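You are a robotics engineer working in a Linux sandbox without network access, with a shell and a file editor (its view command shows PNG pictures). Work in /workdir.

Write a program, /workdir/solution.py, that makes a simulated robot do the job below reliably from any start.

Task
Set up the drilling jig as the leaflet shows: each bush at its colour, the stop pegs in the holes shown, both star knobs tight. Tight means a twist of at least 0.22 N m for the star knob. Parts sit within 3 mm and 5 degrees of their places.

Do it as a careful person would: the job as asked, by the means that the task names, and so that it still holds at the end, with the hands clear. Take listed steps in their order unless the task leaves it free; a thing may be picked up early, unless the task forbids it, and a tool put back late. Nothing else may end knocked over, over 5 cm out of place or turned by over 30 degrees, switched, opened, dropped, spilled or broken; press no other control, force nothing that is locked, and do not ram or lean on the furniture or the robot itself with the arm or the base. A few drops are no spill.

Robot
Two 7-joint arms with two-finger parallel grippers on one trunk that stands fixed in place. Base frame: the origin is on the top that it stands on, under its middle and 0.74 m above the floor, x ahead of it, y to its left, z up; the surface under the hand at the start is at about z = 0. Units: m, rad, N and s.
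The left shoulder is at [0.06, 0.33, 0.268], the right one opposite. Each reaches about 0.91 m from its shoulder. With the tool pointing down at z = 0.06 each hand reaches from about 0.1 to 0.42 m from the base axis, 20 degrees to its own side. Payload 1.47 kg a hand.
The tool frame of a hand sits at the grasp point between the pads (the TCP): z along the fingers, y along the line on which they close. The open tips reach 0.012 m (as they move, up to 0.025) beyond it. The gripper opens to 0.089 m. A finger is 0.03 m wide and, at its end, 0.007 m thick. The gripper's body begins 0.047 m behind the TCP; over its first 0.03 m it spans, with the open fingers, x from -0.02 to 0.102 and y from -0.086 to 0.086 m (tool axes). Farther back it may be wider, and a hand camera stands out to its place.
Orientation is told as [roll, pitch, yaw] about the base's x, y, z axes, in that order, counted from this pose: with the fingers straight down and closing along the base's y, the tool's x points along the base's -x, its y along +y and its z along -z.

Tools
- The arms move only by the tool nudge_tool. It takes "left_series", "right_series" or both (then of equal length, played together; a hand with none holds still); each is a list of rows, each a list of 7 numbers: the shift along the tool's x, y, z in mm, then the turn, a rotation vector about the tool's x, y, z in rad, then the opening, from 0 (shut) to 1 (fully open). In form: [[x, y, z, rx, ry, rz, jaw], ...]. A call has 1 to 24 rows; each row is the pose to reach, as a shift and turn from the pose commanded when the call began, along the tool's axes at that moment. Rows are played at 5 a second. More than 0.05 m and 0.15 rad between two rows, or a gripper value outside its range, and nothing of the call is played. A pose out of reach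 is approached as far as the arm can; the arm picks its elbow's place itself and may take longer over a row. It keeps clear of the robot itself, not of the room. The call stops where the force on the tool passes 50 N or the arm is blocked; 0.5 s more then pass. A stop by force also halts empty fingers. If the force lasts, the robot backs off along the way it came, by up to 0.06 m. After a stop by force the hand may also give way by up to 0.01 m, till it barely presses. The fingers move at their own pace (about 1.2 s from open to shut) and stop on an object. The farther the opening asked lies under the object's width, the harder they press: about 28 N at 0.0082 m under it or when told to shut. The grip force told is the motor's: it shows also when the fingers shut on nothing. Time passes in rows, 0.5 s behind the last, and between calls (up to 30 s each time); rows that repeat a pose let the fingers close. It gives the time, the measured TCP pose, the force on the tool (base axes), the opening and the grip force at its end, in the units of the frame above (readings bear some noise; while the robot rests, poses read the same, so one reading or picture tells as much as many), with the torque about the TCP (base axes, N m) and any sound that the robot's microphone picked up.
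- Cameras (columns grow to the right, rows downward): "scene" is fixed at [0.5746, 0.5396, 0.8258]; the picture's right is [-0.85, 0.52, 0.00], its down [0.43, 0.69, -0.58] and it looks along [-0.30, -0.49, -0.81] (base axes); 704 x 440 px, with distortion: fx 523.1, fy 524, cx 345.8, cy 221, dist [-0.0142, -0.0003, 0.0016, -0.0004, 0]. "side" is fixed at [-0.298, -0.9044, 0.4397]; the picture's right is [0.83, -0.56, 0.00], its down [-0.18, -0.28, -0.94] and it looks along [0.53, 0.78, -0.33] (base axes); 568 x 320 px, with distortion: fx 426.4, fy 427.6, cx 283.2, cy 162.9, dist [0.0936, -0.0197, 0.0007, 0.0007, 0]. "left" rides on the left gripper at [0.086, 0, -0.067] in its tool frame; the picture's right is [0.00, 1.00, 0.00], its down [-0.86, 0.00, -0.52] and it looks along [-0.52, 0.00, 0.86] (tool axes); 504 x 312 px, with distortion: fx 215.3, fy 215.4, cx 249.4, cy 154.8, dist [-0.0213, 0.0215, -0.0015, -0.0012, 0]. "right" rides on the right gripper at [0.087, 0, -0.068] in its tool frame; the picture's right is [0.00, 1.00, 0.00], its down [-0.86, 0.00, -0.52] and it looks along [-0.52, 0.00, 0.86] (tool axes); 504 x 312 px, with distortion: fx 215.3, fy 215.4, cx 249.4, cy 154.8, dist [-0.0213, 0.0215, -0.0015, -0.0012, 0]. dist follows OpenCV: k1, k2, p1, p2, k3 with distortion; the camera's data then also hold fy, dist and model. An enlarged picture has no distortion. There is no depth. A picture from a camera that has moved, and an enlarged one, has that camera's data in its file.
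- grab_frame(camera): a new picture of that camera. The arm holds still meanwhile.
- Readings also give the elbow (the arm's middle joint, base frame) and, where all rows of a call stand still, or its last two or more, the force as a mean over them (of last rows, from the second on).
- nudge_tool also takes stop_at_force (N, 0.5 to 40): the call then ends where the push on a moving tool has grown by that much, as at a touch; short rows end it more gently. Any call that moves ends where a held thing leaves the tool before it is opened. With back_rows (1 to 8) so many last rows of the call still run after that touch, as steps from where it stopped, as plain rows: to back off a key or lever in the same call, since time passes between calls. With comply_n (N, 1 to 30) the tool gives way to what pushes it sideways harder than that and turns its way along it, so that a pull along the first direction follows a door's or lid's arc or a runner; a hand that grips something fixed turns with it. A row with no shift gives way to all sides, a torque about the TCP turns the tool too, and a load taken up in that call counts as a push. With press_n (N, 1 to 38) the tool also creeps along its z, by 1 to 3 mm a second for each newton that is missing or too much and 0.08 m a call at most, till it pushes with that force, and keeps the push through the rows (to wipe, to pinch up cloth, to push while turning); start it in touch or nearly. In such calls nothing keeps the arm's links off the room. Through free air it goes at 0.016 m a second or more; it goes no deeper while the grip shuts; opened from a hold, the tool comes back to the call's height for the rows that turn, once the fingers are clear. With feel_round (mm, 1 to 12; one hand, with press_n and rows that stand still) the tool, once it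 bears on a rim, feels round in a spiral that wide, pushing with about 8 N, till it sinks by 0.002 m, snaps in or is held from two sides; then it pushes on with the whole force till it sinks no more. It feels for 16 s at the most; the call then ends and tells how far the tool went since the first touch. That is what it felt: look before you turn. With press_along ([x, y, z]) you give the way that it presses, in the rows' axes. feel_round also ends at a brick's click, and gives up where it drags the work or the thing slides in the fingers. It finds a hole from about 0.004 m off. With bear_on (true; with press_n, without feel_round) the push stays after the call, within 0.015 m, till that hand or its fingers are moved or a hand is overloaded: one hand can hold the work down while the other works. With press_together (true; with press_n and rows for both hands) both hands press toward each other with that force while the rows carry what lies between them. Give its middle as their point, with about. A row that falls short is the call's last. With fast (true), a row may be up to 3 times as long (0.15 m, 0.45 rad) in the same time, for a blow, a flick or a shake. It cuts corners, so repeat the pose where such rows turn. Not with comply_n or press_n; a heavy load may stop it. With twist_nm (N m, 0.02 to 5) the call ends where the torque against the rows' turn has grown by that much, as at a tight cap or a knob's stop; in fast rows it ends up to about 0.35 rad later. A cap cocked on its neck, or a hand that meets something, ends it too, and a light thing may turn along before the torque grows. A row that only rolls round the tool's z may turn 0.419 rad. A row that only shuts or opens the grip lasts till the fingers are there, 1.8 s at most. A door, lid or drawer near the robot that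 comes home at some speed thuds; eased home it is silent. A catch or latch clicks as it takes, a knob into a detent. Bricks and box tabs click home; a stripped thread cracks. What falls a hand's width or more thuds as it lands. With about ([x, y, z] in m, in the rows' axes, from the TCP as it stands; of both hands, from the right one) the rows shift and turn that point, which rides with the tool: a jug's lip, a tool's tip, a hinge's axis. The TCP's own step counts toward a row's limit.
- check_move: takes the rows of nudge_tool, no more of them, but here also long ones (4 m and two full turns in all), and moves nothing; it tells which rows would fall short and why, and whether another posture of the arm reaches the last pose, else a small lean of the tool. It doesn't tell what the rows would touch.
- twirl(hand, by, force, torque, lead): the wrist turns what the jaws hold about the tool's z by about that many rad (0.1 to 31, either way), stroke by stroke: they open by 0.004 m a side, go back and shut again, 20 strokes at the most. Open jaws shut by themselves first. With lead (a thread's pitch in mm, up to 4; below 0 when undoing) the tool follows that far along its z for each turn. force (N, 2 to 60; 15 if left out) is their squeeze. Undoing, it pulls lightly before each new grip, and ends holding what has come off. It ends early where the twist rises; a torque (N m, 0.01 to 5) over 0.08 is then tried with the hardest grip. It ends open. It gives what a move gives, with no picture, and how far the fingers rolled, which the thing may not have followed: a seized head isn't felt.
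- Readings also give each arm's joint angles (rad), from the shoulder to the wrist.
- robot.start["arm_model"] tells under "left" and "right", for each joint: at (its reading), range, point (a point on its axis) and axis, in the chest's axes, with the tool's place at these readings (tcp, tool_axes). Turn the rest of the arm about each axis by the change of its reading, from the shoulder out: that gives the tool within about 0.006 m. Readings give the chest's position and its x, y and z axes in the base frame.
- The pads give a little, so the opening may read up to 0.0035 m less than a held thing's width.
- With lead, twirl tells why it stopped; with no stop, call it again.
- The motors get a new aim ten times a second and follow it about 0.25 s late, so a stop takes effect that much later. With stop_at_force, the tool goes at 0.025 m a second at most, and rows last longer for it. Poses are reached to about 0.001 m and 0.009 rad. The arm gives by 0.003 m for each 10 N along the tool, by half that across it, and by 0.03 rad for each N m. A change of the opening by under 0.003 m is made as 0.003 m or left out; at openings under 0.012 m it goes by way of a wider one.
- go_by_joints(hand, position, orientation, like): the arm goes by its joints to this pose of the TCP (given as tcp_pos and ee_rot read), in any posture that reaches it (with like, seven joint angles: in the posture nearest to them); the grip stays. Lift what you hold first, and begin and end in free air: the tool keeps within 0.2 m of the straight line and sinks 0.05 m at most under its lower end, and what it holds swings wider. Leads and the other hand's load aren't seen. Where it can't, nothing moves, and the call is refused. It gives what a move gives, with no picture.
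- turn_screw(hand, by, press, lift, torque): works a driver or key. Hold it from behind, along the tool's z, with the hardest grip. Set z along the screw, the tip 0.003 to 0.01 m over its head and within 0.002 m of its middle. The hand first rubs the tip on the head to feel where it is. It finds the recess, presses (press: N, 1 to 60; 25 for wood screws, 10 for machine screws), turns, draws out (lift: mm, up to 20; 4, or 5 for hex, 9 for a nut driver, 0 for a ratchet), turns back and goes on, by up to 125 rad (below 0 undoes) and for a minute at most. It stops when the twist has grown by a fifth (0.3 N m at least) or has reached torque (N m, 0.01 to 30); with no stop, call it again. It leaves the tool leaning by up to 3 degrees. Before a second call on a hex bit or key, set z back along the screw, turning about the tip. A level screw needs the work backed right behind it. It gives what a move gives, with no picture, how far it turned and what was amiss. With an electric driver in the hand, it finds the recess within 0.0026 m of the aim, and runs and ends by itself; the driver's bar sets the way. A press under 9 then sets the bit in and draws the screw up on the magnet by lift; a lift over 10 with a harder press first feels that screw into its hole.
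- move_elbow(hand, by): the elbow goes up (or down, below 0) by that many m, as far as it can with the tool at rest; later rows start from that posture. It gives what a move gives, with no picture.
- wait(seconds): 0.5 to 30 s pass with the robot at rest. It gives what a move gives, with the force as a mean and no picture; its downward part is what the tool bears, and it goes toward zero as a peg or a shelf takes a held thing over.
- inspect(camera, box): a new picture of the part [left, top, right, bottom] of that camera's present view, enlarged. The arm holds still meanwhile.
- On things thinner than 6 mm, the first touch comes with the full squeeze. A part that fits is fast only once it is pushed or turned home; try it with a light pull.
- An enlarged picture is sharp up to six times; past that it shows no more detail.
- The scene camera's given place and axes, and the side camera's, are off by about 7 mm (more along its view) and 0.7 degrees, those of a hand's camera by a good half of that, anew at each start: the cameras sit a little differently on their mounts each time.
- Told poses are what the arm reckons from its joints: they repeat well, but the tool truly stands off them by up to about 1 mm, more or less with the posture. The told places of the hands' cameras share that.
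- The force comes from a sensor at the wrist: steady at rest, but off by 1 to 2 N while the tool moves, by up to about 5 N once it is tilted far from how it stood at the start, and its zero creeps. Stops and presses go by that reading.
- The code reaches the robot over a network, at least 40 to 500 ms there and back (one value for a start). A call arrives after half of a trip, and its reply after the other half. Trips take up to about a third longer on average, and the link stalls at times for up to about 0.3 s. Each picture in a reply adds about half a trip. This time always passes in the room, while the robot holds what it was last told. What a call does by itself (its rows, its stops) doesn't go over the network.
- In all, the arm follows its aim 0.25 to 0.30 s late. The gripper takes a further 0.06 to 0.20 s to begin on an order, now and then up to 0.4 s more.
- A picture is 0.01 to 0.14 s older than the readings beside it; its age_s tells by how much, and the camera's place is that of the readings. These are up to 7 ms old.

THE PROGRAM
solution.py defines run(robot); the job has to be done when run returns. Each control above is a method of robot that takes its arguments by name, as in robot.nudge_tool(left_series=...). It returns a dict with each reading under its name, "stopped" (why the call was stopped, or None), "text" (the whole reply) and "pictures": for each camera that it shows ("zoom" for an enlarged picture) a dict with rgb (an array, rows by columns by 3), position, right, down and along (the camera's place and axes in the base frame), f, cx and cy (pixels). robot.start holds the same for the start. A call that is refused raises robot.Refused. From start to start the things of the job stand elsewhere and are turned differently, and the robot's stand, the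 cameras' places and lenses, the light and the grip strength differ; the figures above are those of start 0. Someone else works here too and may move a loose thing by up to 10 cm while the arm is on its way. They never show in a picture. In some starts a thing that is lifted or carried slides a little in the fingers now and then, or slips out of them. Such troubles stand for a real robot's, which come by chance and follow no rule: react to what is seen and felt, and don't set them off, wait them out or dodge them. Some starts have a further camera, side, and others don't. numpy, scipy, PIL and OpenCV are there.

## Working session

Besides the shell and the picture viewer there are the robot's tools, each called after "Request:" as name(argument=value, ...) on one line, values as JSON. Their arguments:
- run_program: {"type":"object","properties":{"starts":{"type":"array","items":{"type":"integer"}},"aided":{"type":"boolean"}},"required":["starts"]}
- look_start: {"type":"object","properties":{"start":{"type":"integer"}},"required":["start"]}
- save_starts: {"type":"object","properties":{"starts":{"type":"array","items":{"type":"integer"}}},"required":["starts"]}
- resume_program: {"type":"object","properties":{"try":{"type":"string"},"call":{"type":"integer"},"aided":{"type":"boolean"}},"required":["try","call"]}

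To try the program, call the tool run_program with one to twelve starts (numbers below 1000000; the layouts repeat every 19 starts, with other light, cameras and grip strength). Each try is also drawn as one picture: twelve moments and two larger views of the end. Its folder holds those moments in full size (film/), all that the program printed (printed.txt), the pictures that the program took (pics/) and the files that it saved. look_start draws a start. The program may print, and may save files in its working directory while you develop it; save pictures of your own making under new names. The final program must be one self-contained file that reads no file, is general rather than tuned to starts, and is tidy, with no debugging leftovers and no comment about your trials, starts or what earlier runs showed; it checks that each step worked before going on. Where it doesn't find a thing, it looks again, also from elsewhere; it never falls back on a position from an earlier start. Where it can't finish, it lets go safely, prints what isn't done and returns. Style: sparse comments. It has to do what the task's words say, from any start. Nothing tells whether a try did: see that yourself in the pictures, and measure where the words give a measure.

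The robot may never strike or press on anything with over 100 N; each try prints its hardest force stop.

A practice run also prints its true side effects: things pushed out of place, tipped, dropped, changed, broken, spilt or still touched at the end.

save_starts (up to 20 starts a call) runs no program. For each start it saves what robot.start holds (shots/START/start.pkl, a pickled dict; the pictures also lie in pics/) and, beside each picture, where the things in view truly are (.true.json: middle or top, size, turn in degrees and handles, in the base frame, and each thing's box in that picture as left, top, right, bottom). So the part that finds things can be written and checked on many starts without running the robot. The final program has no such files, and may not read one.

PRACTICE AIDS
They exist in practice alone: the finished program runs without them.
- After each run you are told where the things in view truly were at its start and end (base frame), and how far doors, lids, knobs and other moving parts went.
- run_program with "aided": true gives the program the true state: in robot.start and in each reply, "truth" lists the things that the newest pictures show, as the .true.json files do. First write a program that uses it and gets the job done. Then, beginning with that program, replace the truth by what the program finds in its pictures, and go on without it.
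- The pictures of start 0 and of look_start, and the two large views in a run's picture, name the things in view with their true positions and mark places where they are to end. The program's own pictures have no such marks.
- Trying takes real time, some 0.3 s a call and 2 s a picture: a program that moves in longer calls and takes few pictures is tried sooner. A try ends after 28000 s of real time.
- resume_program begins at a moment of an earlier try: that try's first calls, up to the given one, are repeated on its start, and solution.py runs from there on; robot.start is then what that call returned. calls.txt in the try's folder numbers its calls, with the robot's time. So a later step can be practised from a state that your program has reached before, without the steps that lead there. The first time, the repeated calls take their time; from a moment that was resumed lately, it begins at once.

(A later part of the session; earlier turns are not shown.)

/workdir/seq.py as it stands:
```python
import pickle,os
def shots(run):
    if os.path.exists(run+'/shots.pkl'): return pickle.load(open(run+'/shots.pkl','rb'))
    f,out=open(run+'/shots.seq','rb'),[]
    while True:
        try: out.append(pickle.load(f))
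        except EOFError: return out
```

```bash
cd /workdir && cat ev.sh && ls runs | tail -12 && tail -40 runs/025_start201/log.txt | cut -c1-260
```

```text
#!/bin/bash
# ev.sh run : compact story of a run
awk '/^STOCK/{on=1} on' runs/$1/log.txt | grep -v '^   #\|tried\|^base\|^CMP\|^candidates\|^again\|^hold\|^held\|^marks' | sed 's/ x err.*//; s/ tool x.*//; s/ | .*//' | cut -c1-${2:-150}
024_start180
024_start184
024_start188
024_start189
025_start191
025_start192
025_start195
025_start196
025_start199
025_start201
025_start205
025_start207
      tried washer 0.55 0.71 [292.602  97.202  10.685] 53
      tried washer 0.55 0.7 [292.617  97.25   10.797] 53
      tried washer 0.49 0.69 [292.747  97.595  11.648] 54
      tried washer 0.47 0.69 [292.729  97.568  11.577] 54
   #415 l nudge_tool 0.7s t=609.5 4  p [292.8  93.9 127.2] F [-0.1 -0.5  0. ] gap 30.8 
   #416 l picture 103 confirmed.examine zoom 3.9
      tried yellow 0.2 0.01 [295.956  84.786  29.025] 90
      tried yellow 0.2 0.08 [296.327  88.654  29.035] 90
      tried yellow 0.19 0.01 [291.412  90.535  29.977] 80
      tried yellow 0.17 0.04 [294.657  82.49   18.804] 78
      tried peg 0.17 0.15 [295.655  89.557  28.921] 91
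      tried peg 0.17 0.15 [294.655  90.162  28.96 ] 91
      tried peg 0.13 0.1 [296.675  78.7    27.05 ] 180
      tried peg 0.12 0.08 [297.177  85.744  40.95 ] 0
      tried knob 0.25 0.19 [297.715 100.052  16.643] 91
      tried knob 0.23 0.15 [298.056  95.598  17.981] 60
      tried knob 0.2 0.15 [288.65  104.344  18.138] 94
      tried knob 0.19 0.13 [299.475  95.039  17.954] 55
      tried washer 0.51 0.44 [292.394  93.79    1.25 ] 0
      tried washer 0.4 0.32 [292.554 100.396  19.25 ] 0
      tried washer 0.5 0.52 [292.735  97.796   9.048] 10
      tried washer 0.5 0.51 [292.714  97.766   8.998] 10
      tried washer 0.5 0.65 [292.738  97.704  11.722] 54
      tried washer 0.49 0.65 [292.739  97.461  11.131] 53
      tried washer 0.48 0.65 [292.737  97.385  10.969] 53
      tried washer 0.44 0.63 [292.73   97.741  11.792] 54
FOUND washer 0.63 [292.602  97.202  10.685] tilt 53 yaw 70
      truth [([292.0, 97.0, 10.0], 126), ([366.0, 50.0, 63.0], 0)]
plans washer 8 2.76 l g1.33 lean0.15 gap38 r0.321 tw-0.8 | 2.90 r g1.33 lean0.15 gap38 r0.497 tw-2.6 | 4.13 r g2.03 lean0.90 gap38 r0.496 tw0.7
   #418 l nudge_tool 0.4s t=613.2 1  p [292.7  94.2 149.9] F [ 0.7 -0.7  0.2] gap 30.8 
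   #419 l go_by_joints 2.8s t=619.0 0  p [293.3 157.8 149.7] F [ 0.  -0.8  0. ] gap 30.8 q [ 0.16 -0.62  0.    2.97  1.    0.96 -2.04] 
   #420 l nudge_tool 0.6s t=620.1 2  p [293.4 158.1  84.2] F [ 0.7 -0.8  0.1] gap 30.8 
   #422 l nudge_tool 0.7s t=621.7 2  p [293.5 158.2  84.2] F [ 0.2 -0.9  0. ] gap 58.0 
   #423 l picture 104 pick.look_again zoom 5.0
again washer 0.61 [-0.471  0.482  0.009] 0.7
   #424 l nudge_tool 1.7s t=625.5 7 {'stop_at_force': 5} p [292.2 109.7  33.4] F [ 0.1 -0.8  0.2] gap 38.0 
   #425 l nudge_tool 0.7s t=626.9 8 {'stop_at_force': 2} p [292.2 109.8  32.8] F [-0.1 -0.6  0.2] gap 38.0 stopped in row 4 (left hand): touch [line]
   #426 l nudge_tool 0.5s t=628.0 2  p [294.6 110.   31.3] F [0.9 1.1 6.8] gap 38.4 
   #427 l nudge_tool 0.9s t=629.8 2  p [294.  111.8  31.4] F [ 0.2 -0.4  0.7] gap 19.6 stopped in row 1 (left hand): the held thing left the tool [=meas]
real time 600.2076900005341 cpu 93.177614148
```

```bash
cd /workdir && grep -n "DROPPED\|TROUBLE\|RESULT\|STEP" runs/025_start191/log.txt | cut -c1-200; grep -n "DROPPED\|TROUBLE\|RESULT\|STEP" runs/025_start207/log.txt | cut -c1-200; cat sheet.py; cat dv.py
```

```text
290:STEP fence (32, 0, 5) 0
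303:DROPPED low fence 17
304:TROUBLE dropped for practice
311:STEP fence (32, 0, 5) 1
382:RESULT ok fence
383:STEP riser (10, 100, 18.0) 0
392:TROUBLE the fingers missed the riser block
398:STEP riser (10, 100, 18.0) 1
423:DROPPED low riser 56
424:TROUBLE dropped for practice
431:STEP riser (10, 100, 18.0) 2
483:RESULT ok riser
484:STEP riser (10, -100, 18.0) 0
523:RESULT ok riser
524:STEP bar (10, 0, 48) 0
539:DROPPED bar from [281.441 149.854 160.596] [-0.112 -0.994 -0.   ]
540:TROUBLE dropped for practice
546:STEP bar (10, 0, 48) 1
1531:RESULT FAILED bar a guide bar was not found
280:STEP fence (32, 0, 5) 0
336:RESULT ok fence
337:STEP riser (10, 100, 18.0) 0
378:RESULT ok riser
379:STEP riser (10, -100, 18.0) 0
437:RESULT ok riser
438:STEP bar (10, 0, 48) 0
454:DROPPED bar from [395.153 300.928 155.466] [-0.202 -0.979 -0.   ]
455:TROUBLE dropped for practice
462:STEP bar (10, 0, 48) 1
1269:RESULT FAILED bar a guide bar was not found
import sys,pickle,cv2,numpy as np
def sheet(ims,out,cols=3,size=(468,290),labels=None):
    o=[]
    for i,im in enumerate(ims):
        im=cv2.resize(np.ascontiguousarray(im),size,interpolation=cv2.INTER_AREA if im.shape[1]>size[0] else cv2.INTER_CUBIC)
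        if labels: cv2.putText(im,str(labels[i]),(4,16),0,0.5,(255,255,0),1,cv2.LINE_AA)
        o.append(im)
    while len(o)%cols: o.append(o[0]*0)
    cv2.imwrite(out,np.vstack([np.hstack(o[i:i+cols]) for i in range(0,len(o),cols)])[...,::-1])
if __name__=='__main__':
    from seq import shots; S=shots(sys.argv[1])
    idx=eval(sys.argv[2]); cols=int(sys.argv[3]) if len(sys.argv)>3 else 3
    w=int(sys.argv[4]) if len(sys.argv)>4 else 468
    sheet([S[i]['data']['rgb'] for i in idx],'tmp/a.png',cols,(w,int(w*312/504)),[f"{i} {S[i]['tag']}" for i in idx]); print(len(S))
from lib import *
import lib,sys
from seq import shots
from sheet import sheet
np.set_printoptions(precision=2,suppress=True,legacy='1.25',linewidth=200)
lib.log=lambda *a:None
_C={}
def view_of(run,i):
    if run not in _C: _C.clear(); _C[run]=shots('runs/'+run)
    s=_C[run][i]; v=View(s['data'],s['mount'],s['hue']); v.tool=s['T'][s['hand']]; v.screens=[x.moved(v.tool) for x in finger_solids(s['gap'][s['hand']])]; v.truth=s['truth']; v.hand=s['hand']; v.tag=s['tag']; return v
def overlay(v,shape,T,k=3,screens=(),pad=25):
    p,px,n,d=visible_edges(v,shape,T,screens)
    c=v.project(apply(T,shape.hull)); lo=np.maximum(c.min(0)-pad,0).astype(int); hi=np.minimum(c.max(0)+pad,[v.width,v.height]).astype(int)
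    im=cv2.resize(np.ascontiguousarray(v.rgb[lo[1]:hi[1],lo[0]:hi[0]]),None,fx=k,fy=k,interpolation=cv2.INTER_CUBIC)
    im=np.clip(255*(im/255.)**0.6,0,255).astype(np.uint8)
    for q in px: cv2.circle(im,tuple(((q-lo+0.5)*k).astype(int).tolist()),1,(0,255,255),-1)
    return im
import re,types,pickle
TNAMES = {'pinned fence': ('fence', 18.5), 'riser block': ('riser', 15), 'guide bar': ('bar', 7), 'wide washer': ('washer', 1.25), 'star knob': ('knob', 12.5), 'brass stop peg': ('peg', 16), 'bush holder': ('holder', 11), **{c + ' drill bush': (c, 13.25) for c in BORES}}
def nums(s): return [float(x) for x in re.findall(r'-?\d+\.?\d*(?:e-?\d+)?',s)]
def room_of(run,kinds=('holder','bar')):
    L=open(f'runs/{run}/log.txt').read().split('\n')
    room=Room(types.SimpleNamespace(start=pickle.load(open('shots/8/start.pkl','rb')))); E=Eyes(room)
    n=nums([l for l in L if l.startswith('calibrated')][-1]); room.plate=Thing('plate',flat_pose(n[7]*MM,n[8]*MM,0,np.radians(n[10]))); room.things.append(room.plate)
    for a in room.arms: a.plate=room.plate.T
    n=nums([l for l in L if l.startswith('leaflet')][-1]); room.leaflet=flat_pose(*n[:3],np.radians(n[3]+90))@pose((-.0965,0,0))
    for l in L:
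        if l.startswith('STOCK'): break
        if l.startswith('FOUND') and (kinds is None or l.split()[1] in kinds):
            k=l.split()[1]; n=nums(l)
            if n[4]<5: E.note(Thing(k,flat_pose(n[1]*MM,n[2]*MM,n[3]*MM-SHAPES[k].middle[2],np.radians(n[5])),n[0]))
    return room,E
```

```bash
cd /workdir && sed -n 546,640p runs/025_start191/log.txt | grep -v "nudge_tool\|go_by" | cut -c1-200; echo; sed -n 462,540p runs/025_start207/log.txt | grep -v "nudge_tool\|go_by" | cut -c1-200; python3 sheet.py runs/025_start191 "[81,82,83,84]" 2 504
```

```text
STEP bar (10, 0, 48) 1
   #317 l picture 81 glance.overview zoom 1.0
candidates bar [(0.74, [403.0, 183.0, 7.0]), (0.37, [411.0, 71.0, 27.0])]
   #319 l picture 82 pursue.examine zoom 1.1
      tried bar 0.83 0.88 [400.401 181.539   7.   ] 0
      tried bar 0.72 0.88 [400.394 181.575   7.   ] 0
      tried bar 0.63 0.88 [400.395 181.541   7.   ] 0
marks ('yellow', 'blue', 'green', 'red') 3.8e-06
   #322 l picture 83 pursue.examine zoom 1.1
      tried bar 0.4 0.33 [413.003 103.003  18.562] 0
      tried bar 0.35 0.43 [404.851 103.863  16.189] 0
      tried bar 0.35 0.35 [404.188  92.287  11.745] 0
      tried bar 0.3 0.25 [433.625  78.816   7.   ] 0
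marks ('red', 'blue', 'green', 'yellow') 0.0
   #324 l picture 84 glance.overview zoom 1.0
candidates bar [(0.51, [395.0, 143.0, 27.0])]
   #326 l picture 85 pursue.examine zoom 1.3
      tried bar 0.61 0.57 [400.983 148.565  11.028] 0
      tried bar 0.6 0.57 [401.056 149.236  13.936] 0
      tried bar 0.48 0.57 [401.038 149.225  13.875] 0
      tried bar 0.47 0.57 [400.981 148.694  11.25 ] 0
marks ('red', 'blue', 'yellow', 'green') 0.0
   #328 l picture 86 glance.overview zoom 1.0
   #330 l picture 87 glance.overview zoom 1.0
   #332 l picture 88 glance.overview zoom 1.0
   #334 l picture 89 glance.overview zoom 1.0
   #337 r picture 90 glance.overview zoom 1.0
   #339 r picture 91 glance.overview zoom 1.0
   #341 r picture 92 glance.overview zoom 1.0
   #343 r picture 93 glance.overview zoom 1.0
candidates bar [(0.77, [403.0, 183.0, 7.0]), (0.5, [387.0, 135.0, 27.0]), (0.29, [411.0, 63.0, 27.0]), (0.24, [-29.0, -313.0, 7.0])]
   #346 l picture 94 pursue.examine zoom 1.1
      tried bar 0.86 0.88 [400.407 181.883   7.   ] 0
      tried bar 0.64 0.88 [400.409 181.882   7.   ] 0
      tried bar 0.61 0.89 [400.431 182.027   7.   ] 0
marks ('red', 'yellow', 'blue', 'green') 0.0
   #349 l picture 95 pursue.examine zoom 1.1
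      tried bar 0.59 0.66 [401.874 147.223   7.   ] 0
      tried bar 0.58 0.56 [404.878 142.344  16.475] 0
      tried bar 0.49 0.66 [401.867 147.231   7.   ] 0
      tried bar 0.42 0.57 [404.572 143.335  15.587] 0
marks ('red', 'yellow', 'blue', 'green') 0.0
   #352 l picture 96 pursue.examine zoom 1.1
      tried bar 0.38 0.38 [405.249  92.469  12.416] 0
      tried bar 0.36 0.34 [426.732  67.643  26.128] 0
      tried bar 0.33 0.38 [407.151  89.671  17.645] 0
      tried bar 0.32 0.41 [424.407  79.615   7.   ] 0
   #356 r picture 97 pursue.examine zoom 1.2
      tried bar 0.17 0.09 [  -6.481 -333.395    7.   ] 0
      tried bar 0.17 0.19 [   0.308 -342.013   26.385] 0
      tried bar 0.15 0.13 [  -1.402 -347.447    7.   ] 0
      tried bar 0.15 0.15 [  -9.668 -321.873   30.089] 0
   #361 l picture 98 glance.overview zoom 1.0
   #363 l picture 99 glance.overview zoom 1.0
   #365 l picture 100 glance.overview zoom 1.0
   #367 l picture 101 glance.overview zoom 1.0
   #370 r picture 102 glance.overview zoom 1.0
   #372 r picture 103 glance.overview zoom 1.0
   #374 r picture 104 glance.overview zoom 1.0
   #376 r picture 105 glance.overview zoom 1.0
candidates bar [(0.8, [403.0, 183.0, 7.0]), (0.47, [403.0, 111.0, 7.0]), (0.33, [395.0, 63.0, 27.0]), (0.28, [395.0, 271.0, 7.0]), (0.21, [-13.0, 303.0, 27.0])]

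STEP bar (10, 0, 48) 1
   #268 l picture 69 glance.overview zoom 1.0
candidates bar [(0.73, [454.0, 301.0, 27.0]), (0.49, [478.0, 229.0, 27.0])]
   #270 l picture 70 pursue.examine zoom 1.1
      tried bar 0.78 0.66 [456.723 296.786  26.923] 0
      tried bar 0.68 0.63 [453.828 297.276  17.964] 0
marks ('green', 'red', 'blue', 'yellow') 0.0
   #273 l picture 71 pursue.examine zoom 1.1
      tried bar 0.61 0.61 [468.569 260.2    27.119] 0
      tried bar 0.48 0.5 [475.568 229.64   14.932] 0
marks ('green', 'red', 'yellow', 'blue') 0.0
   #275 l picture 72 glance.overview zoom 1.0
candidates bar [(0.79, [454.0, 301.0, 27.0])]
   #277 l picture 73 pursue.examine zoom 1.1
      tried bar 0.7 0.72 [458.126 290.022   7.   ] 0
      tried bar 0.6 0.63 [455.766 294.27   20.936] 0
marks ('red', 'yellow', 'blue', 'green') 0.0
   #279 l picture 74 glance.overview zoom 1.0
   #281 l picture 75 glance.overview zoom 1.0
   #283 l picture 76 glance.overview zoom 1.0
   #285 l picture 77 glance.overview zoom 1.0
   #288 r picture 78 glance.overview zoom 1.0
   #290 r picture 79 glance.overview zoom 1.0
   #292 r picture 80 glance.overview zoom 1.0
   #294 r picture 81 glance.overview zoom 1.0
candidates bar [(0.78, [454.0, 301.0, 7.0]), (0.54, [478.0, 229.0, 27.0]), (0.22, [175.0, 749.0, 27.0])]
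   #297 l picture 82 pursue.examine zoom 1.3
      tried bar 0.78 0.63 [457.191 297.346  28.065] 0
      tried bar 0.75 0.61 [452.548 296.733  18.125] 0
marks ('green', 'red', 'blue', 'yellow') 0.0
   #300 l picture 83 pursue.examine zoom 1.2
      tried bar 0.59 0.61 [469.273 261.28   26.931] 0
      tried bar 0.48 0.52 [476.319 229.783  16.833] 0
marks ('blue', 'red', 'yellow', 'green') 0.0
   #302 l picture 84 pursue.examine zoom 1.1
      tried bar 0.11 0.08 [171.111 781.259  26.502] 0
      tried bar 0.1 0.08 [156.862 781.368  26.137] 0
      tried bar 0.09 0.09 [174.731 782.885   7.   ] 0
      tried bar 0.09 0.09 [158.162 782.893   7.   ] 0
   #305 l picture 85 glance.overview zoom 1.0
   #307 l picture 86 glance.overview zoom 1.0
   #309 l picture 87 glance.overview zoom 1.0
   #311 l picture 88 glance.overview zoom 1.0
   #314 r picture 89 glance.overview zoom 1.0
   #316 r picture 90 glance.overview zoom 1.0
   #318 r picture 91 glance.overview zoom 1.0
   #320 r picture 92 glance.overview zoom 1.0
candidates bar [(0.76, [454.0, 301.0, 7.0]), (0.58, [478.0, 229.0, 27.0]), (0.28, [302.0, 157.0, 38.0]), (0.26, [502.0, 189.0, 7.0]), (0.26, [-18.0, 309.0, 7.0])]
   #323 l picture 93 pursue.examine zoom 1.1
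211
```

View /workdir/tmp/a.png

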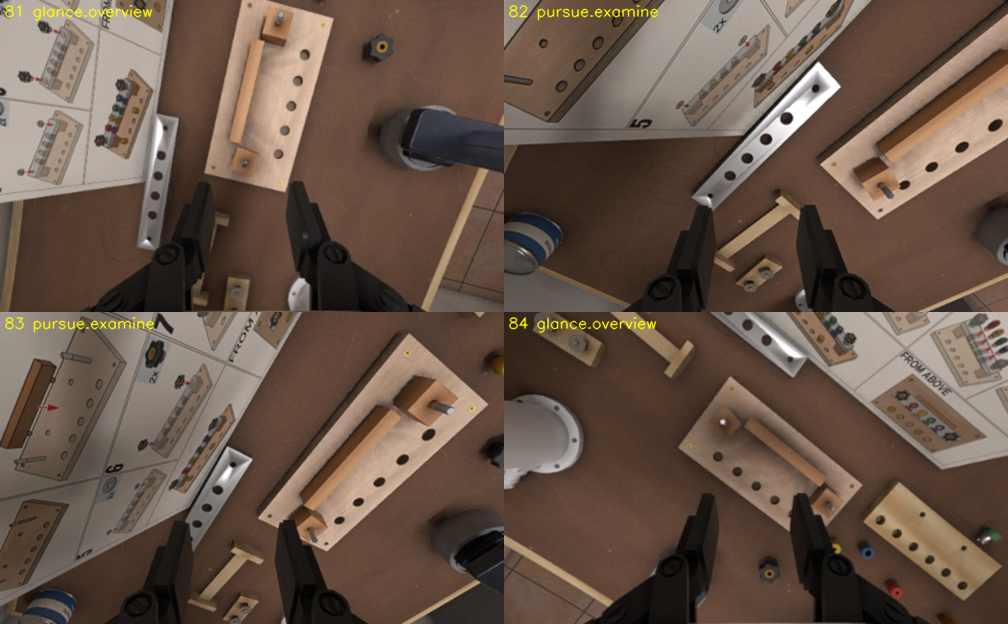

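```bash
cd /workdir && grep -n "DROPPED\|TROUBLE\|RESULT\|STEP\|FOUND" runs/025_start199/log.txt | cut -c1-200 | sed -n 14,120p
```

```text
256:FOUND peg 0.83 [ 159.105 -289.755   22.95 ] tilt 0 yaw 0
268:FOUND peg 0.74 [ 240.675 -197.459   22.95 ] tilt 0 yaw 0
287:STEP fence (32, 0, 5) 0
302:DROPPED fence from [322.811 -71.754 170.384] [-0.204  0.979 -0.   ]
303:TROUBLE dropped for practice
309:STEP fence (32, 0, 5) 1
491:FOUND fence 0.68 [349.459 -40.526  26.093] tilt 3 yaw 1
505:STEP fence (32, 0, 5) 2
557:RESULT ok fence
558:STEP riser (10, 100, 18.0) 0
574:DROPPED riser from [123.933 241.99  148.633] [ 0.956 -0.293 -0.   ]
575:TROUBLE dropped for practice
582:STEP riser (10, 100, 18.0) 1
600:FOUND riser 0.64 [163.863 213.197  18.   ] tilt 90 yaw 162
603:TROUBLE no grip on the riser block can be reached
609:STEP riser (10, 100, 18.0) 2
627:FOUND riser 0.65 [163.522 213.356  18.   ] tilt 90 yaw 162
630:TROUBLE no grip on the riser block can be reached
636:STEP riser (10, 100, 18.0) 3
655:FOUND riser 0.63 [163.758 213.203  18.   ] tilt 90 yaw 162
666:TROUBLE the riser block had to be drawn into the open
672:STEP riser (10, 100, 18.0) 4
692:FOUND riser 0.61 [131.832 137.442  18.   ] tilt 90 yaw 162
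747:RESULT ok riser
748:STEP riser (10, -100, 18.0) 0
787:RESULT ok riser
788:STEP bar (10, 0, 48) 0
801:DROPPED low bar 60
802:TROUBLE dropped for practice
809:STEP bar (10, 0, 48) 1
818:FOUND bar 0.7 [248.502 357.388   7.   ] tilt 0 yaw 37
821:TROUBLE no grip on the guide bar can be reached
826:STEP bar (10, 0, 48) 2
840:FOUND bar 0.72 [252.672 359.429  26.14 ] tilt 0 yaw 38
850:STEP bar (10, 0, 48) 3
878:STEP bar (10, 0, 48) 4
914:RESULT ok bar
915:STEP washer (10, 100, 62.0) 0
929:DROPPED low washer 48
930:TROUBLE dropped for practice
937:STEP washer (10, 100, 62.0) 1
957:FOUND washer 0.93 [168.521 322.408  23.25 ] tilt 0 yaw 0
994:RESULT ok washer
995:STEP washer (10, -100, 62.0) 0
1011:DROPPED low washer 15
1012:TROUBLE dropped for practice
1018:STEP washer (10, -100, 62.0) 1
1100:TROUBLE there is no place to set the washer down
1106:STEP washer (10, -100, 62.0) 2
1188:TROUBLE there is no place to set the washer down
1194:STEP washer (10, -100, 62.0) 3
1236:TROUBLE there is no place to set the washer down
1242:STEP washer (10, -100, 62.0) 4
1324:TROUBLE there is no place to set the washer down
1330:STEP washer (10, -100, 62.0) 5
1412:TROUBLE there is no place to set the washer down
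1418:STEP washer (10, -100, 62.0) 6
1460:TROUBLE there is no place to set the washer down
1466:STEP washer (10, -100, 62.0) 7
1548:TROUBLE there is no place to set the washer down
1554:STEP washer (10, -100, 62.0) 8
1636:TROUBLE there is no place to set the washer down
1642:STEP washer (10, -100, 62.0) 9
1684:TROUBLE there is no place to set the washer down
1690:STEP washer (10, -100, 62.0) 10
1772:TROUBLE there is no place to set the washer down
1778:STEP washer (10, -100, 62.0) 11
1860:TROUBLE there is no place to set the washer down
1866:RESULT FAILED washer the washer could not be put in its place
1946:STEP knob (10, 100, 64.5) 0
1985:RESULT ok knob
1986:STEP knob (10, -100, 64.5) 0
1997:TROUBLE the fingers missed the star knob
2003:STEP knob (10, -100, 64.5) 1
2036:FOUND knob 0.88 [ 239.993 -242.985   18.5  ] tilt 0 yaw 58
2076:RESULT ok knob
2077:STEP red (0, 54, 0.5) 0
2153:RESULT ok red
2154:STEP yellow (0, 18, 0.5) 0
2233:RESULT ok yellow
2234:STEP green (0, -18, 0.5) 0
2309:RESULT ok green
2310:STEP blue (0, -54, 0.5) 0
2379:RESULT ok blue
2380:STEP peg (-42, 80, 4) 0
2392:TROUBLE the stop peg could not be lifted
2399:STEP peg (-42, 80, 4) 1
2427:FOUND peg 0.74 [ 232.449 -158.083   11.021] tilt 89 yaw 104
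2504:RESULT ok peg
2505:STEP peg (-42, -40, 4) 0
2518:TROUBLE the stop peg could not be lifted
2525:STEP peg (-42, -40, 4) 1
2545:FOUND peg 0.88 [ 160.152 -290.026   22.95 ] tilt 0 yaw 0
2606:RESULT ok peg
```

```bash
cd /workdir && grep -n "DROPPED\|TROUBLE\|RESULT\|STEP\|FOUND" runs/025_start192/log.txt | cut -c1-200 | sed -n 14,120p
```

```text
285:FOUND peg 0.69 [ 294.418 -573.032   22.95 ] tilt 0 yaw 0
298:FOUND peg 0.78 [ 559.524 -475.183   22.95 ] tilt 0 yaw 0
317:STEP fence (32, 0, 5) 0
332:DROPPED low fence 25
333:TROUBLE dropped for practice
340:STEP fence (32, 0, 5) 1
350:FOUND fence 0.9 [ 478.634 -329.037   25.97 ] tilt 1 yaw 2
394:RESULT ok fence
395:STEP riser (10, 100, 18.0) 0
405:TROUBLE the fingers missed the riser block
411:STEP riser (10, 100, 18.0) 1
420:FOUND riser 0.69 [ 179.822 -197.687   15.   ] tilt 0 yaw 78
438:DROPPED riser from [ 160.154 -206.452  168.826] [ 0.796  0.605 -0.   ]
439:TROUBLE dropped for practice
445:STEP riser (10, 100, 18.0) 2
455:FOUND riser 0.79 [181.419 -78.391  15.   ] tilt 0 yaw 65
493:RESULT ok riser
494:STEP riser (10, -100, 18.0) 0
509:DROPPED low riser 27
510:TROUBLE dropped for practice
517:STEP riser (10, -100, 18.0) 1
529:FOUND riser 0.84 [147.244 246.384  18.   ] tilt 90 yaw 77
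556:STEP riser (10, -100, 18.0) 2
583:STEP riser (10, -100, 18.0) 3
625:RESULT ok riser
626:STEP bar (10, 0, 48) 0
642:DROPPED bar from [465.351 128.821 175.925] [-0.337 -0.942 -0.   ]
643:TROUBLE dropped for practice
649:STEP bar (10, 0, 48) 1
658:FOUND bar 0.86 [480.638 119.698  27.   ] tilt 0 yaw 12
694:RESULT ok bar
695:STEP washer (10, 100, 62.0) 0
731:DROPPED low washer 21
732:TROUBLE dropped for practice
739:STEP washer (10, 100, 62.0) 1
1168:FOUND washer 0.62 [165.796  74.594  21.367] tilt 58 yaw -95
1189:TROUBLE the washer is no longer where it was
1195:STEP washer (10, 100, 62.0) 2
2051:FOUND washer 0.58 [381.239 -70.787  67.453] tilt 69 yaw 0
2074:TROUBLE the washer is no longer where it was
2080:STEP washer (10, 100, 62.0) 3
2934:FOUND washer 0.62 [381.004 -70.364  67.987] tilt 69 yaw 0
2957:TROUBLE the washer is no longer where it was
2963:STEP washer (10, 100, 62.0) 4
3389:FOUND washer 0.63 [165.919  74.327  21.507] tilt 58 yaw -95
3406:TROUBLE the left arm was stopped on its way: stopped (left hand): the held thing left the tool; the commanded pose is now the measured one
3413:STEP washer (10, 100, 62.0) 5
3429:FOUND washer 0.88 [188.8   -79.568   1.25 ] tilt 0 yaw 0
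3506:RESULT ok washer
3507:STEP washer (10, -100, 62.0) 0
3547:RESULT ok washer
3548:STEP knob (10, 100, 64.5) 0
3588:RESULT ok knob
3589:STEP knob (10, -100, 64.5) 0
3604:DROPPED low knob 21
3605:TROUBLE dropped for practice
3612:STEP knob (10, -100, 64.5) 1
3643:FOUND knob 0.67 [ 308.359 -425.344    6.5  ] tilt 180 yaw -163
3695:RESULT ok knob
3696:STEP red (0, 54, 0.5) 0
3768:RESULT ok red
3769:STEP yellow (0, 18, 0.5) 0
3843:RESULT ok yellow
3844:STEP green (0, -18, 0.5) 0
3861:DROPPED green from [ 589.154 -431.752  152.147] [-0.647  0.762 -0.   ]
3862:TROUBLE dropped for practice
3869:STEP green (0, -18, 0.5) 1
3894:FOUND green 0.73 [ 505.201 -319.319   12.093] tilt 77 yaw 88
3897:TROUBLE no grip on the green bush can be reached
3903:STEP green (0, -18, 0.5) 2
3928:FOUND green 0.74 [ 505.066 -319.369   12.087] tilt 78 yaw 88
3931:TROUBLE no grip on the green bush can be reached
3937:STEP green (0, -18, 0.5) 3
3956:FOUND green 0.74 [ 505.068 -319.126   12.101] tilt 77 yaw 88
3969:TROUBLE the green bush had to be drawn into the open
3975:STEP green (0, -18, 0.5) 4
3998:FOUND green 0.73 [ 492.124 -318.264   12.09 ] tilt 78 yaw 91
4023:STEP green (0, -18, 0.5) 5
4039:STEP green (0, -18, 0.5) 6
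4145:RESULT ok green
4146:STEP blue (0, -54, 0.5) 0
4216:RESULT ok blue
4217:STEP peg (-42, 80, 4) 0
4232:TROUBLE the right arm was stopped on its way: stopped in row 3 (right hand): the held thing left the tool; the commanded pose is now the measured one
4238:STEP peg (-42, 80, 4) 1
4252:FOUND peg 0.75 [ 669.918 -641.604    9.05 ] tilt 180 yaw 180
4313:RESULT ok peg
4314:STEP peg (-42, -40, 4) 0
4394:RESULT ok peg
```

```bash
cd /workdir && sed -n 995,1030p runs/025_start199/log.txt | cut -c1-330; sed -n 1095,1110p runs/025_start199/log.txt | cut -c1-330
```

```text
STEP washer (10, -100, 62.0) 0
plans washer 14 2.08 l g1.13 lean0.45 gap38 r0.105 tw-0.1 | 2.08 l g1.13 lean0.45 gap38 r0.105 tw0.1 | 2.24 l g1.53 lean0.45 gap38 r0.106 tw-0.1
   #573 l go_by_joints 1.6s t=1104.5 0  p [187.  377.3 149.9] F [-1.  -0.4 -0.1] gap 53.6 q [-0.3  -0.73 -0.01  2.86 -0.03  1.46 -0.04] 
   #574 l nudge_tool 0.5s t=1105.7 1  p [186.6 376.8 109.7] F [-1.6 -0.1  0. ] gap 53.6 
   #575 l check_move 0.3s all short: row 1 (row 1: the arm would meet the robot's body; short by 0.006 m and 0.0 rad; no clear posture reaches the last pose from here; it does with the tool turned by [-0.105, 
   #577 l nudge_tool 0.6s t=1107.8 2  p [184.  384.7 109.7] F [-1.   0.   0.2] gap 53.6 
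   #579 l nudge_tool 0.7s t=1109.9 2  p [184.1 384.6 109.7] F [-0.9  0.   0.1] gap 57.5 
   #580 l picture 150 pick.look_again zoom 3.5
again washer 0.71 [-0.473  0.02   0.   ] 0.0
   #581 l nudge_tool 1.7s t=1114.4 8 {'stop_at_force': 5} p [157.  369.6  46.5] F [-1.3  0.1  0.6] gap 37.5 
   #582 l nudge_tool 1.5s t=1116.4 2  p [156.9 369.6  46.6] F [-1.3  0.   0.6] gap 23.2 
   #583 l picture 151 pick.note_hold zoom 6.0
hold washer 0.82 0.88 [-0.083 -0.067 -0.01 ] [-0.08  -0.048  0.249]
   #584 l nudge_tool 1.6s t=1118.2 2  p [156.8 369.4  47.6] F [-1.2  0.1  0.4] gap 23.2 q [-0.4  -0.57 -0.07  3.11 -0.    1.04  0.07] left hand out of reach, approached as far as the arm can: row 1 (row 1: the arm would meet the robot's body; short by 0.007 m and 0.0 rad)
   #585 l nudge_tool 1.2s t=1119.8 4  p [156.9 369.5  47.6] F [-1.2  0.1  0.4] gap 32.0 q [-0.4  -0.57 -0.07  3.11 -0.    1.04  0.07] left hand out of reach, approached as far as the arm can: row 1 (row 1: the arm would meet the robot's body; short by 0.01 m and 0.0 rad)
   #586 l nudge_tool 1.7s t=1121.8 2  p [156.9 369.5  47.6] F [-1.3  0.2  0.6] gap 22.3 
DROPPED low washer 15
TROUBLE dropped for practice
   #587 l wait 2.0s t=1123.4 0 {'seconds': 0.7} p [156.9 369.5  47.6] F [-1.2  0.2  0.6] gap 22.3 
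   #588 l nudge_tool 1.6s t=1124.8 2  p [156.9 369.5  47.6] F [-1.1  0.1  0.6] gap 22.3 
   #589 l nudge_tool 1.5s t=1126.0 8 {'stop_at_force': 25} p [156.9 369.5  47.6] F [-1.2  0.2  0.6] gap 22.3 q [-0.4  -0.57 -0.07  3.11 -0.    1.04  0.07] left hand out of reach, approached as far as the arm can: row 1 (row 1: the arm would meet the robot's body; short by 0.009 m and 0.0 rad)
   #590 r wait 1.9s t=1127.7 0 {'seconds': 0.7} p [ 200.4 -330.2  559.8] F [-0.8 -0.1 -0.3] gap 66.5 
   #591 r nudge_tool 1.6s t=1129.0 2  p [ 200.4 -330.2  559.8] F [-0.8 -0.1 -0.3] gap 66.5 
STEP washer (10, -100, 62.0) 1
   #592 l check_move 0.8s all short: row 1 (row 1: the arm would meet the robot's body; short by 0.102 m and 0.0 rad; another posture of the arm reaches the last pose)
   #593 l check_move 0.7s all short: row 1 (row 1: the arm would meet the robot's body; short by 0.172 m and 0.0 rad; another posture of the arm reaches the last pose)
   #594 l check_move 0.7s all short: row 1 (row 1: the arm would meet the robot's body; short by 0.292 m and 0.0 rad; another posture of the arm reaches the last pose)
   #595 l check_move 0.7s all short: row 1 (row 1: the arm would meet the robot's body; short by 0.372 m and 0.0 rad; another posture of the arm reaches the last pose)
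   #596 l check_move 0.7s all short: row 1 (row 1: the arm would meet the robot's body; short by 0.102 m and 0.0 rad; another posture of the arm reaches the last pose)
   #597 l check_move 0.7s all short: row 1 (row 1: the arm would meet the robot's body; short by 0.172 m and 0.0 rad; another posture of the arm reaches the last pose)
   #598 l check_move 0.7s all short: row 1 (row 1: the arm would meet the robot's body; short by 0.292 m and 0.0 rad; another posture of the arm reaches the last pose)
   #599 l check_move 0.7s all short: row 1 (row 1: the arm would meet the robot's body; short by 0.372 m and 0.0 rad; another posture of the arm reaches the last pose)
   #600 l check_move 0.7s all short: row 1 (row 1: the arm would meet the robot's body; short by 0.102 m and 0.0 rad; another posture of the arm reaches the last pose)
   #601 l check_move 0.6s all short: row 1 (row 1: the arm would meet the robot's body; short by 0.172 m and 0.0 rad; another posture of the arm reaches the last pose)
   #602 l check_move 0.8s all short: row 1 (row 1: the arm would meet the robot's body; short by 0.292 m and 0.0 rad; another posture of the arm reaches the last pose)
   #603 l check_move 0.8s all short: row 1 (row 1: the arm would meet the robot's body; short by 0.372 m and 0.0 rad; another posture of the arm reaches the last pose)
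   #668 l check_move 0.7s all short: row 1 (row 1: the arm would meet the robot's body; short by 0.372 m and 0.0 rad; another posture of the arm reaches the last pose)
   #669 l check_move 0.7s all short: row 1 (row 1: the arm would meet the robot's body; short by 0.102 m and 0.0 rad; another posture of the arm reaches the last pose)
   #670 l check_move 0.7s all short: row 1 (row 1: the arm would meet the robot's body; short by 0.172 m and 0.0 rad; another posture of the arm reaches the last pose)
   #671 l check_move 0.7s all short: row 1 (row 1: the arm would meet the robot's body; short by 0.292 m and 0.0 rad; another posture of the arm reaches the last pose)
   #672 l check_move 0.8s all short: row 1 (row 1: the arm would meet the robot's body; short by 0.372 m and 0.0 rad; another posture of the arm reaches the last pose)
TROUBLE there is no place to set the washer down
   #673 l wait 1.8s t=1177.5 0 {'seconds': 0.7} p [156.9 369.5  47.6] F [-1.1  0.2  0.4] gap 22.3 
   #674 l nudge_tool 1.5s t=1178.9 2  p [156.9 369.5  47.6] F [-1.   0.2  0.5] gap 22.3 
   #675 l nudge_tool 1.4s t=1180.0 8 {'stop_at_force': 25} p [156.9 369.5  47.6] F [-0.9  0.1  0.3] gap 22.3 q [-0.4  -0.57 -0.07  3.11 -0.    1.04  0.07] left hand out of reach, approached as far as the arm can: row 1 (row 1: the arm would meet the robot's body; short by 0.009 m and 0.0 rad)
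   #676 r wait 1.8s t=1181.7 0 {'seconds': 0.7} p [ 200.4 -330.2  559.8] F [-0.9  0.  -0.1] gap 66.5 
   #677 r nudge_tool 1.5s t=1183.0 2  p [ 200.4 -330.2  559.8] F [-0.9  0.1 -0.1] gap 66.5 
STEP washer (10, -100, 62.0) 2
   #678 l check_move 0.8s all short: row 1 (row 1: the arm would meet the robot's body; short by 0.102 m and 0.0 rad; another posture of the arm reaches the last pose)
   #679 l check_move 0.6s all short: row 1 (row 1: the arm would meet the robot's body; short by 0.172 m and 0.0 rad; another posture of the arm reaches the last pose)
   #680 l check_move 0.7s all short: row 1 (row 1: the arm would meet the robot's body; short by 0.292 m and 0.0 rad; another posture of the arm reaches the last pose)
   #681 l check_move 0.7s all short: row 1 (row 1: the arm would meet the robot's body; short by 0.372 m and 0.0 rad; another posture of the arm reaches the last pose)
```

```bash
cd /workdir && sed -n 695,790p runs/025_start192/log.txt | grep -v tried | cut -c1-230; sed -n 1160,1195p runs/025_start192/log.txt | cut -c1-230; sed -n 2045,2080p runs/025_start192/log.txt | cut -c1-230
```

```text
STEP washer (10, 100, 62.0) 0
plans washer 12 0.10 r g0.00 lean0.00 gap38 r0.423 tw-0.0 | 0.10 r g0.00 lean0.00 gap38 r0.423 tw0.3 | 0.18 l g0.00 lean0.00 gap38 r0.272 tw0.1
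   #430 l go_by_joints 1.6s t=726.9 0  p [199.5 329.5 560.7] F [-0.9 -1.   0.6] gap 68.3 q [ 0.   -0.7   0.    1.56  0.    2.27  0.01] 
   #431 r go_by_joints 1.3s t=729.6 0  p [166.4  80.3 220.6] F [ 0.   0.2 -0.3] gap 66.5 q [ 1.26 -0.14  0.05  2.22  0.01  1.07 -0.  ] 
   #432 r nudge_tool 0.6s t=731.0 3  p [166.5  79.7 115.2] F [-0.1 -0.1 -0.1] gap 66.5 
   #434 r nudge_tool 0.7s t=732.8 2  p [166.2  79.6 115.5] F [-0.4  0.1 -0.2] gap 58.4 
   #435 r picture 95 pick.look_again zoom 3.9
again washer 0.55 [0.221 0.446 0.   ] 0.0
   #436 r nudge_tool 2.4s t=738.8 8 {'stop_at_force': 5} p [166.6  80.3  45.2] F [-0.3  0.  -0.1] gap 38.4 
   #437 r nudge_tool 1.6s t=740.6 2  p [166.5  80.2  45.2] F [-0.3  0.1  0.2] gap 23.2 
   #438 r picture 96 pick.note_hold zoom 6.0
hold washer 0.83 0.9 [-0.66  -0.209 -0.015] [-0.276 -0.47   0.029]
   #439 r nudge_tool 2.1s t=742.5 3  p [166.8  80.7  67.1] F [-0.1  0.2 -0.3] gap 23.2 
   #440 r nudge_tool 1.3s t=744.1 4  p [166.9  80.3 106.3] F [-0.1 -0.5 -0.2] gap 32.4 
   #441 r nudge_tool 0.8s t=745.7 2  p [167.1  80.4 106.4] F [-0.1  0.2 -0.5] gap 13.1 
DROPPED low washer 21
TROUBLE dropped for practice
   #442 l wait 0.7s t=747.2 0 {'seconds': 0.7} p [199.7 329.8 560.5] F [-0.7 -0.4  0.2] gap 68.3 
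   #443 l nudge_tool 0.6s t=748.5 2  p [199.7 329.8 560.5] F [-1.  -0.4  0.4] gap 68.3 
   #444 r wait 0.6s t=749.9 0 {'seconds': 0.7} p [167.1  80.4 106.4] F [-0.1  0.1 -0.2] gap 13.1 
   #445 r nudge_tool 0.6s t=751.1 2  p [167.1  80.4 106.4] F [-0.3  0.  -0.2] gap 13.1 
   #446 r nudge_tool 0.8s t=752.8 2  p [167.1  80.3 106.4] F [-0.1  0.1 -0.3] gap 31.3 
   #447 r nudge_tool 1.7s t=756.6 8 {'stop_at_force': 10} p [167.1  80.4 181.8] F [ 0.1  0.  -0.3] gap 31.3 
STEP washer (10, 100, 62.0) 1
   #448 r go_by_joints 1.2s t=759.1 0  p [ 200.1 -330.4  559.9] F [-0.2 -0.1 -0.3] gap 31.3 q [ 0.   -0.7  -0.    1.57  0.    2.27  0.  ] 
   #449 l go_by_joints 1.1s t=761.4 0  p [191.9  23.7 260.2] F [-0.9 -0.4  0.6] gap 68.3 q [ 1.14 -0.48  0.02  2.4   0.    1.23 -0.01] 
   #450 l picture 97 glance.overview zoom 1.0
candidates washer [(0.45, [-25.0, 326.0, 23.0]), (0.37, [-10.0, 320.0, 23.0]), (0.24, [83.0, 467.0, 23.0]), (0.22, [317.0, 470.0, 23.0])]
   #452 l nudge_tool 0.7s t=766.2 4  p [191.8  23.5 420.3] F [-0.9 -0.6  0. ] gap 68.3 
   #453 l go_by_joints 1.0s t=768.5 0  p [223.1 372.2 420. ] F [-0.5 -0.2  0. ] gap 68.3 q [-0.   -0.79 -0.    2.1  -0.16  2.03 -0.66] 
   #454 l nudge_tool 0.6s t=769.9 3  p [223.8 372.1 316.3] F [-0.7 -0.2  0.1] gap 68.3 
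   #455 l picture 98 pursue.examine zoom 6.0
   #456 l go_by_joints 1.4s t=773.4 0  p [329. 447. 137.] F [-0.2 -0.2  0.6] gap 68.3 q [-0.24 -0.44 -0.01  2.74 -0.31  0.92 -1.15] 
   #457 l picture 99 pursue.examine zoom 3.0
   #458 l go_by_joints 1.3s t=776.9 0  p [309.2 400.4 213.3] F [-0.6 -0.5  0.2] gap 68.3 q [-0.08 -0.88 -0.01  2.81 -0.26  1.12 -1.86] 
   #459 l picture 100 confirmed.examine zoom 4.9
   #460 l go_by_joints 2.0s t=781.7 0  p [179.9 103.4 127.8] F [-0.6 -0.4  0.4] gap 68.3 q [ 1.08 -0.38  0.01  2.69  0.01  1.08 -0.01] 
   #461 l picture 101 pursue.examine zoom 3.0
      tried knob 0.25 0.19 [170.357  83.056  23.647] 57
      tried knob 0.22 0.1 [178.064  83.891  29.945] 89
      tried knob 0.21 0.14 [171.114  73.323  18.113] 93
      tried washer 0.15 0.13 [163.021  79.632  13.25 ] 0
      tried washer 0.15 0.13 [172.53   84.719  27.696] 0
      tried washer 0.44 0.58 [164.866  72.489  16.654] 67
      tried washer 0.34 0.26 [171.624  78.309  18.002] 90
      tried washer 0.33 0.29 [169.763  77.427  15.897] 87
FOUND washer 0.62 [165.796  74.594  21.367] tilt 58 yaw -95
      truth [([168.0, 128.0, 23.0], 0), ([167.0, 73.0, 23.0], 60)]
plans washer 15 2.22 r g1.33 lean0.15 gap38 r0.405 tw0.2 | 2.40 r g1.23 lean0.30 gap38 r0.410 tw0.2 | 2.45 l g1.23 lean0.30 gap38 r0.285 tw-0.4
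   #530 l go_by_joints 2.7s t=919.3 0  p [199.6 330.4 559.9] F [-1.2 -0.3  0.2] gap 68.3 q [-0.   -0.7  -0.    1.57  0.    2.27  0.  ] 
   #531 r go_by_joints 1.4s t=922.6 0  p [170.1   8.3 219.6] F [0.  0.8 0.3] gap 31.3 q [ 1.24 -0.82  0.01  3.01  1.18  0.3  -1.32] 
   #532 r nudge_tool 0.8s t=924.3 3  p [170.6   8.3  89.4] F [-0.4  0.5  0.1] gap 31.3 
   #534 r nudge_tool 0.7s t=926.2 2  p [170.7   8.3  89.3] F [-0.3  0.6  0.1] gap 58.4 
   #535 r picture 129 pick.look_again zoom 4.8
      tried yellow 0.19 0.12 [179.147  59.437  11.186] 88
      tried yellow 0.15 0.05 [180.865  58.994  16.661] 78
      tried yellow 0.14 0.07 [179.737  64.034  24.054] 78
      tried peg 0.23 0.16 [169.703  67.931  22.997] 91
      tried peg 0.21 0.09 [170.005  71.715  16.791] 90
      tried peg 0.17 0.11 [173.722  59.595  34.95 ] 0
      tried knob 0.2 0.09 [171.809  77.087  22.067] 89
      tried knob 0.17 0.01 [171.614  84.738  22.587] 92
      tried knob 0.14 0.03 [165.999  74.45   11.686] 180
      tried washer 0.26 0.18 [168.477  87.304  15.912] 67
      tried washer 0.2 0.1 [164.269  87.903  16.723] 67
      tried washer 0.18 0.11 [166.187  82.766  14.274] 86
again washer 0.3 [ 0.616 -0.192  1.596] 2.3
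TROUBLE the washer is no longer where it was
   #536 l wait 1.3s t=929.4 0 {'seconds': 0.7} p [200. 330. 560.] F [-1.  -0.3  0.1] gap 68.3 
   #537 l nudge_tool 0.7s t=930.6 2  p [200. 330. 560.] F [-1.1 -0.2  0.3] gap 68.3 
   #538 r wait 0.8s t=932.1 0 {'seconds': 0.7} p [170.6   8.3  89.3] F [-0.3  0.7  0.2] gap 58.4 
   #539 r nudge_tool 0.7s t=933.3 2  p [170.7   8.3  89.3] F [-0.3  0.5  0.2] gap 58.4 
   #540 r nudge_tool 2.1s t=937.1 8 {'stop_at_force': 10} p [171.5   8.4 164.2] F [-0.2  0.5 -0.1] gap 58.4 
STEP washer (10, 100, 62.0) 2
      tried knob 0.16 0.01 [360.075 -53.533  79.975] 89
      tried knob 0.15 0.05 [361.826 -89.092  79.855] 57
      tried knob 0.15 0.12 [357.111 -84.73   80.15 ] 92
      tried washer 0.31 0.13 [366.76  -57.282  75.718] 0
      tried washer 0.31 0.0 [371.839 -54.478  63.25 ] 0
      tried washer 0.76 0.66 [380.611 -74.438  67.987] 66
FOUND washer 0.58 [381.239 -70.787  67.453] tilt 69 yaw 0
      truth [([168.0, 128.0, 23.0], 0), ([167.0, 73.0, 23.0], 60)]
plans washer 24 3.25 r g1.93 lean0.45 gap38 r0.431 tw2.5 | 3.36 r g1.53 lean0.45 gap38 r0.430 tw2.5 | 3.37 r g1.70 lean0.45 gap38 r0.426 tw2.5
   #710 r go_by_joints 3.0s t=1257.5 0  p [451.6 -70.3 131.5] F [-0.5  0.9 -0.6] gap 58.4 q [ 0.39  0.67  0.05  1.42  0.27  1.74 -2.75] 
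   #712 r nudge_tool 0.5s t=1259.1 2  p [451.5 -70.6 131.4] F [-0.3  1.  -0.7] gap 58.4 
   #713 r picture 194 pick.look_again zoom 4.7
      tried yellow 0.17 0.03 [387.6   -51.601  29.012] 90
      tried yellow 0.17 0.02 [388.304 -51.257  29.047] 89
      tried peg 0.31 0.01 [395.209 -86.134  28.915] 90
      tried peg 0.29 0.0 [395.541 -85.872  28.9  ] 90
      tried peg 0.27 0.05 [389.495 -85.89   33.701] 0
      tried peg 0.24 0.13 [388.996 -82.261  27.05 ] 180
      tried knob 0.43 0.19 [384.949 -94.864  79.995] 89
      tried knob 0.35 0.14 [384.216 -96.622  79.965] 88
      tried washer 0.41 0.22 [372.842 -91.105  75.702] 0
      tried washer 0.33 0.0 [372.856 -77.122  63.25 ] 0
      tried washer 0.58 0.34 [357.54  -94.1    66.614] 68
      tried washer 0.53 0.28 [357.763 -95.832  66.112] 69
      tried washer 0.51 0.22 [382.491 -95.389  66.046] 81
      tried washer 0.46 0.23 [363.872 -96.939  61.372] 20
      tried washer 0.46 0.17 [379.612 -93.384  66.148] 88
      tried washer 0.46 0.2 [364.453 -98.727  60.821] 21
again washer 0.12 [ 2.579 -0.122  6.213] 1.2
TROUBLE the washer is no longer where it was
   #714 l wait 1.2s t=1262.4 0 {'seconds': 0.7} p [199.3 329.9 559.9] F [-1.7 -0.3 -0.1] gap 68.3 
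   #715 l nudge_tool 0.5s t=1263.6 2  p [199.3 329.9 559.9] F [-1.7 -0.3  0. ] gap 68.3 
   #716 r wait 0.6s t=1265.2 0 {'seconds': 0.7} p [451.5 -70.6 131.4] F [-0.1  0.8 -0.4] gap 58.4 
   #717 r nudge_tool 0.5s t=1266.4 2  p [451.5 -70.6 131.4] F [-0.2  0.7 -0.5] gap 58.4 
   #718 r nudge_tool 1.7s t=1270.4 8 {'stop_at_force': 10} p [451.5 -71.2 206.7] F [-0.1  1.  -0.6] gap 58.4 
STEP washer (10, 100, 62.0) 3
```

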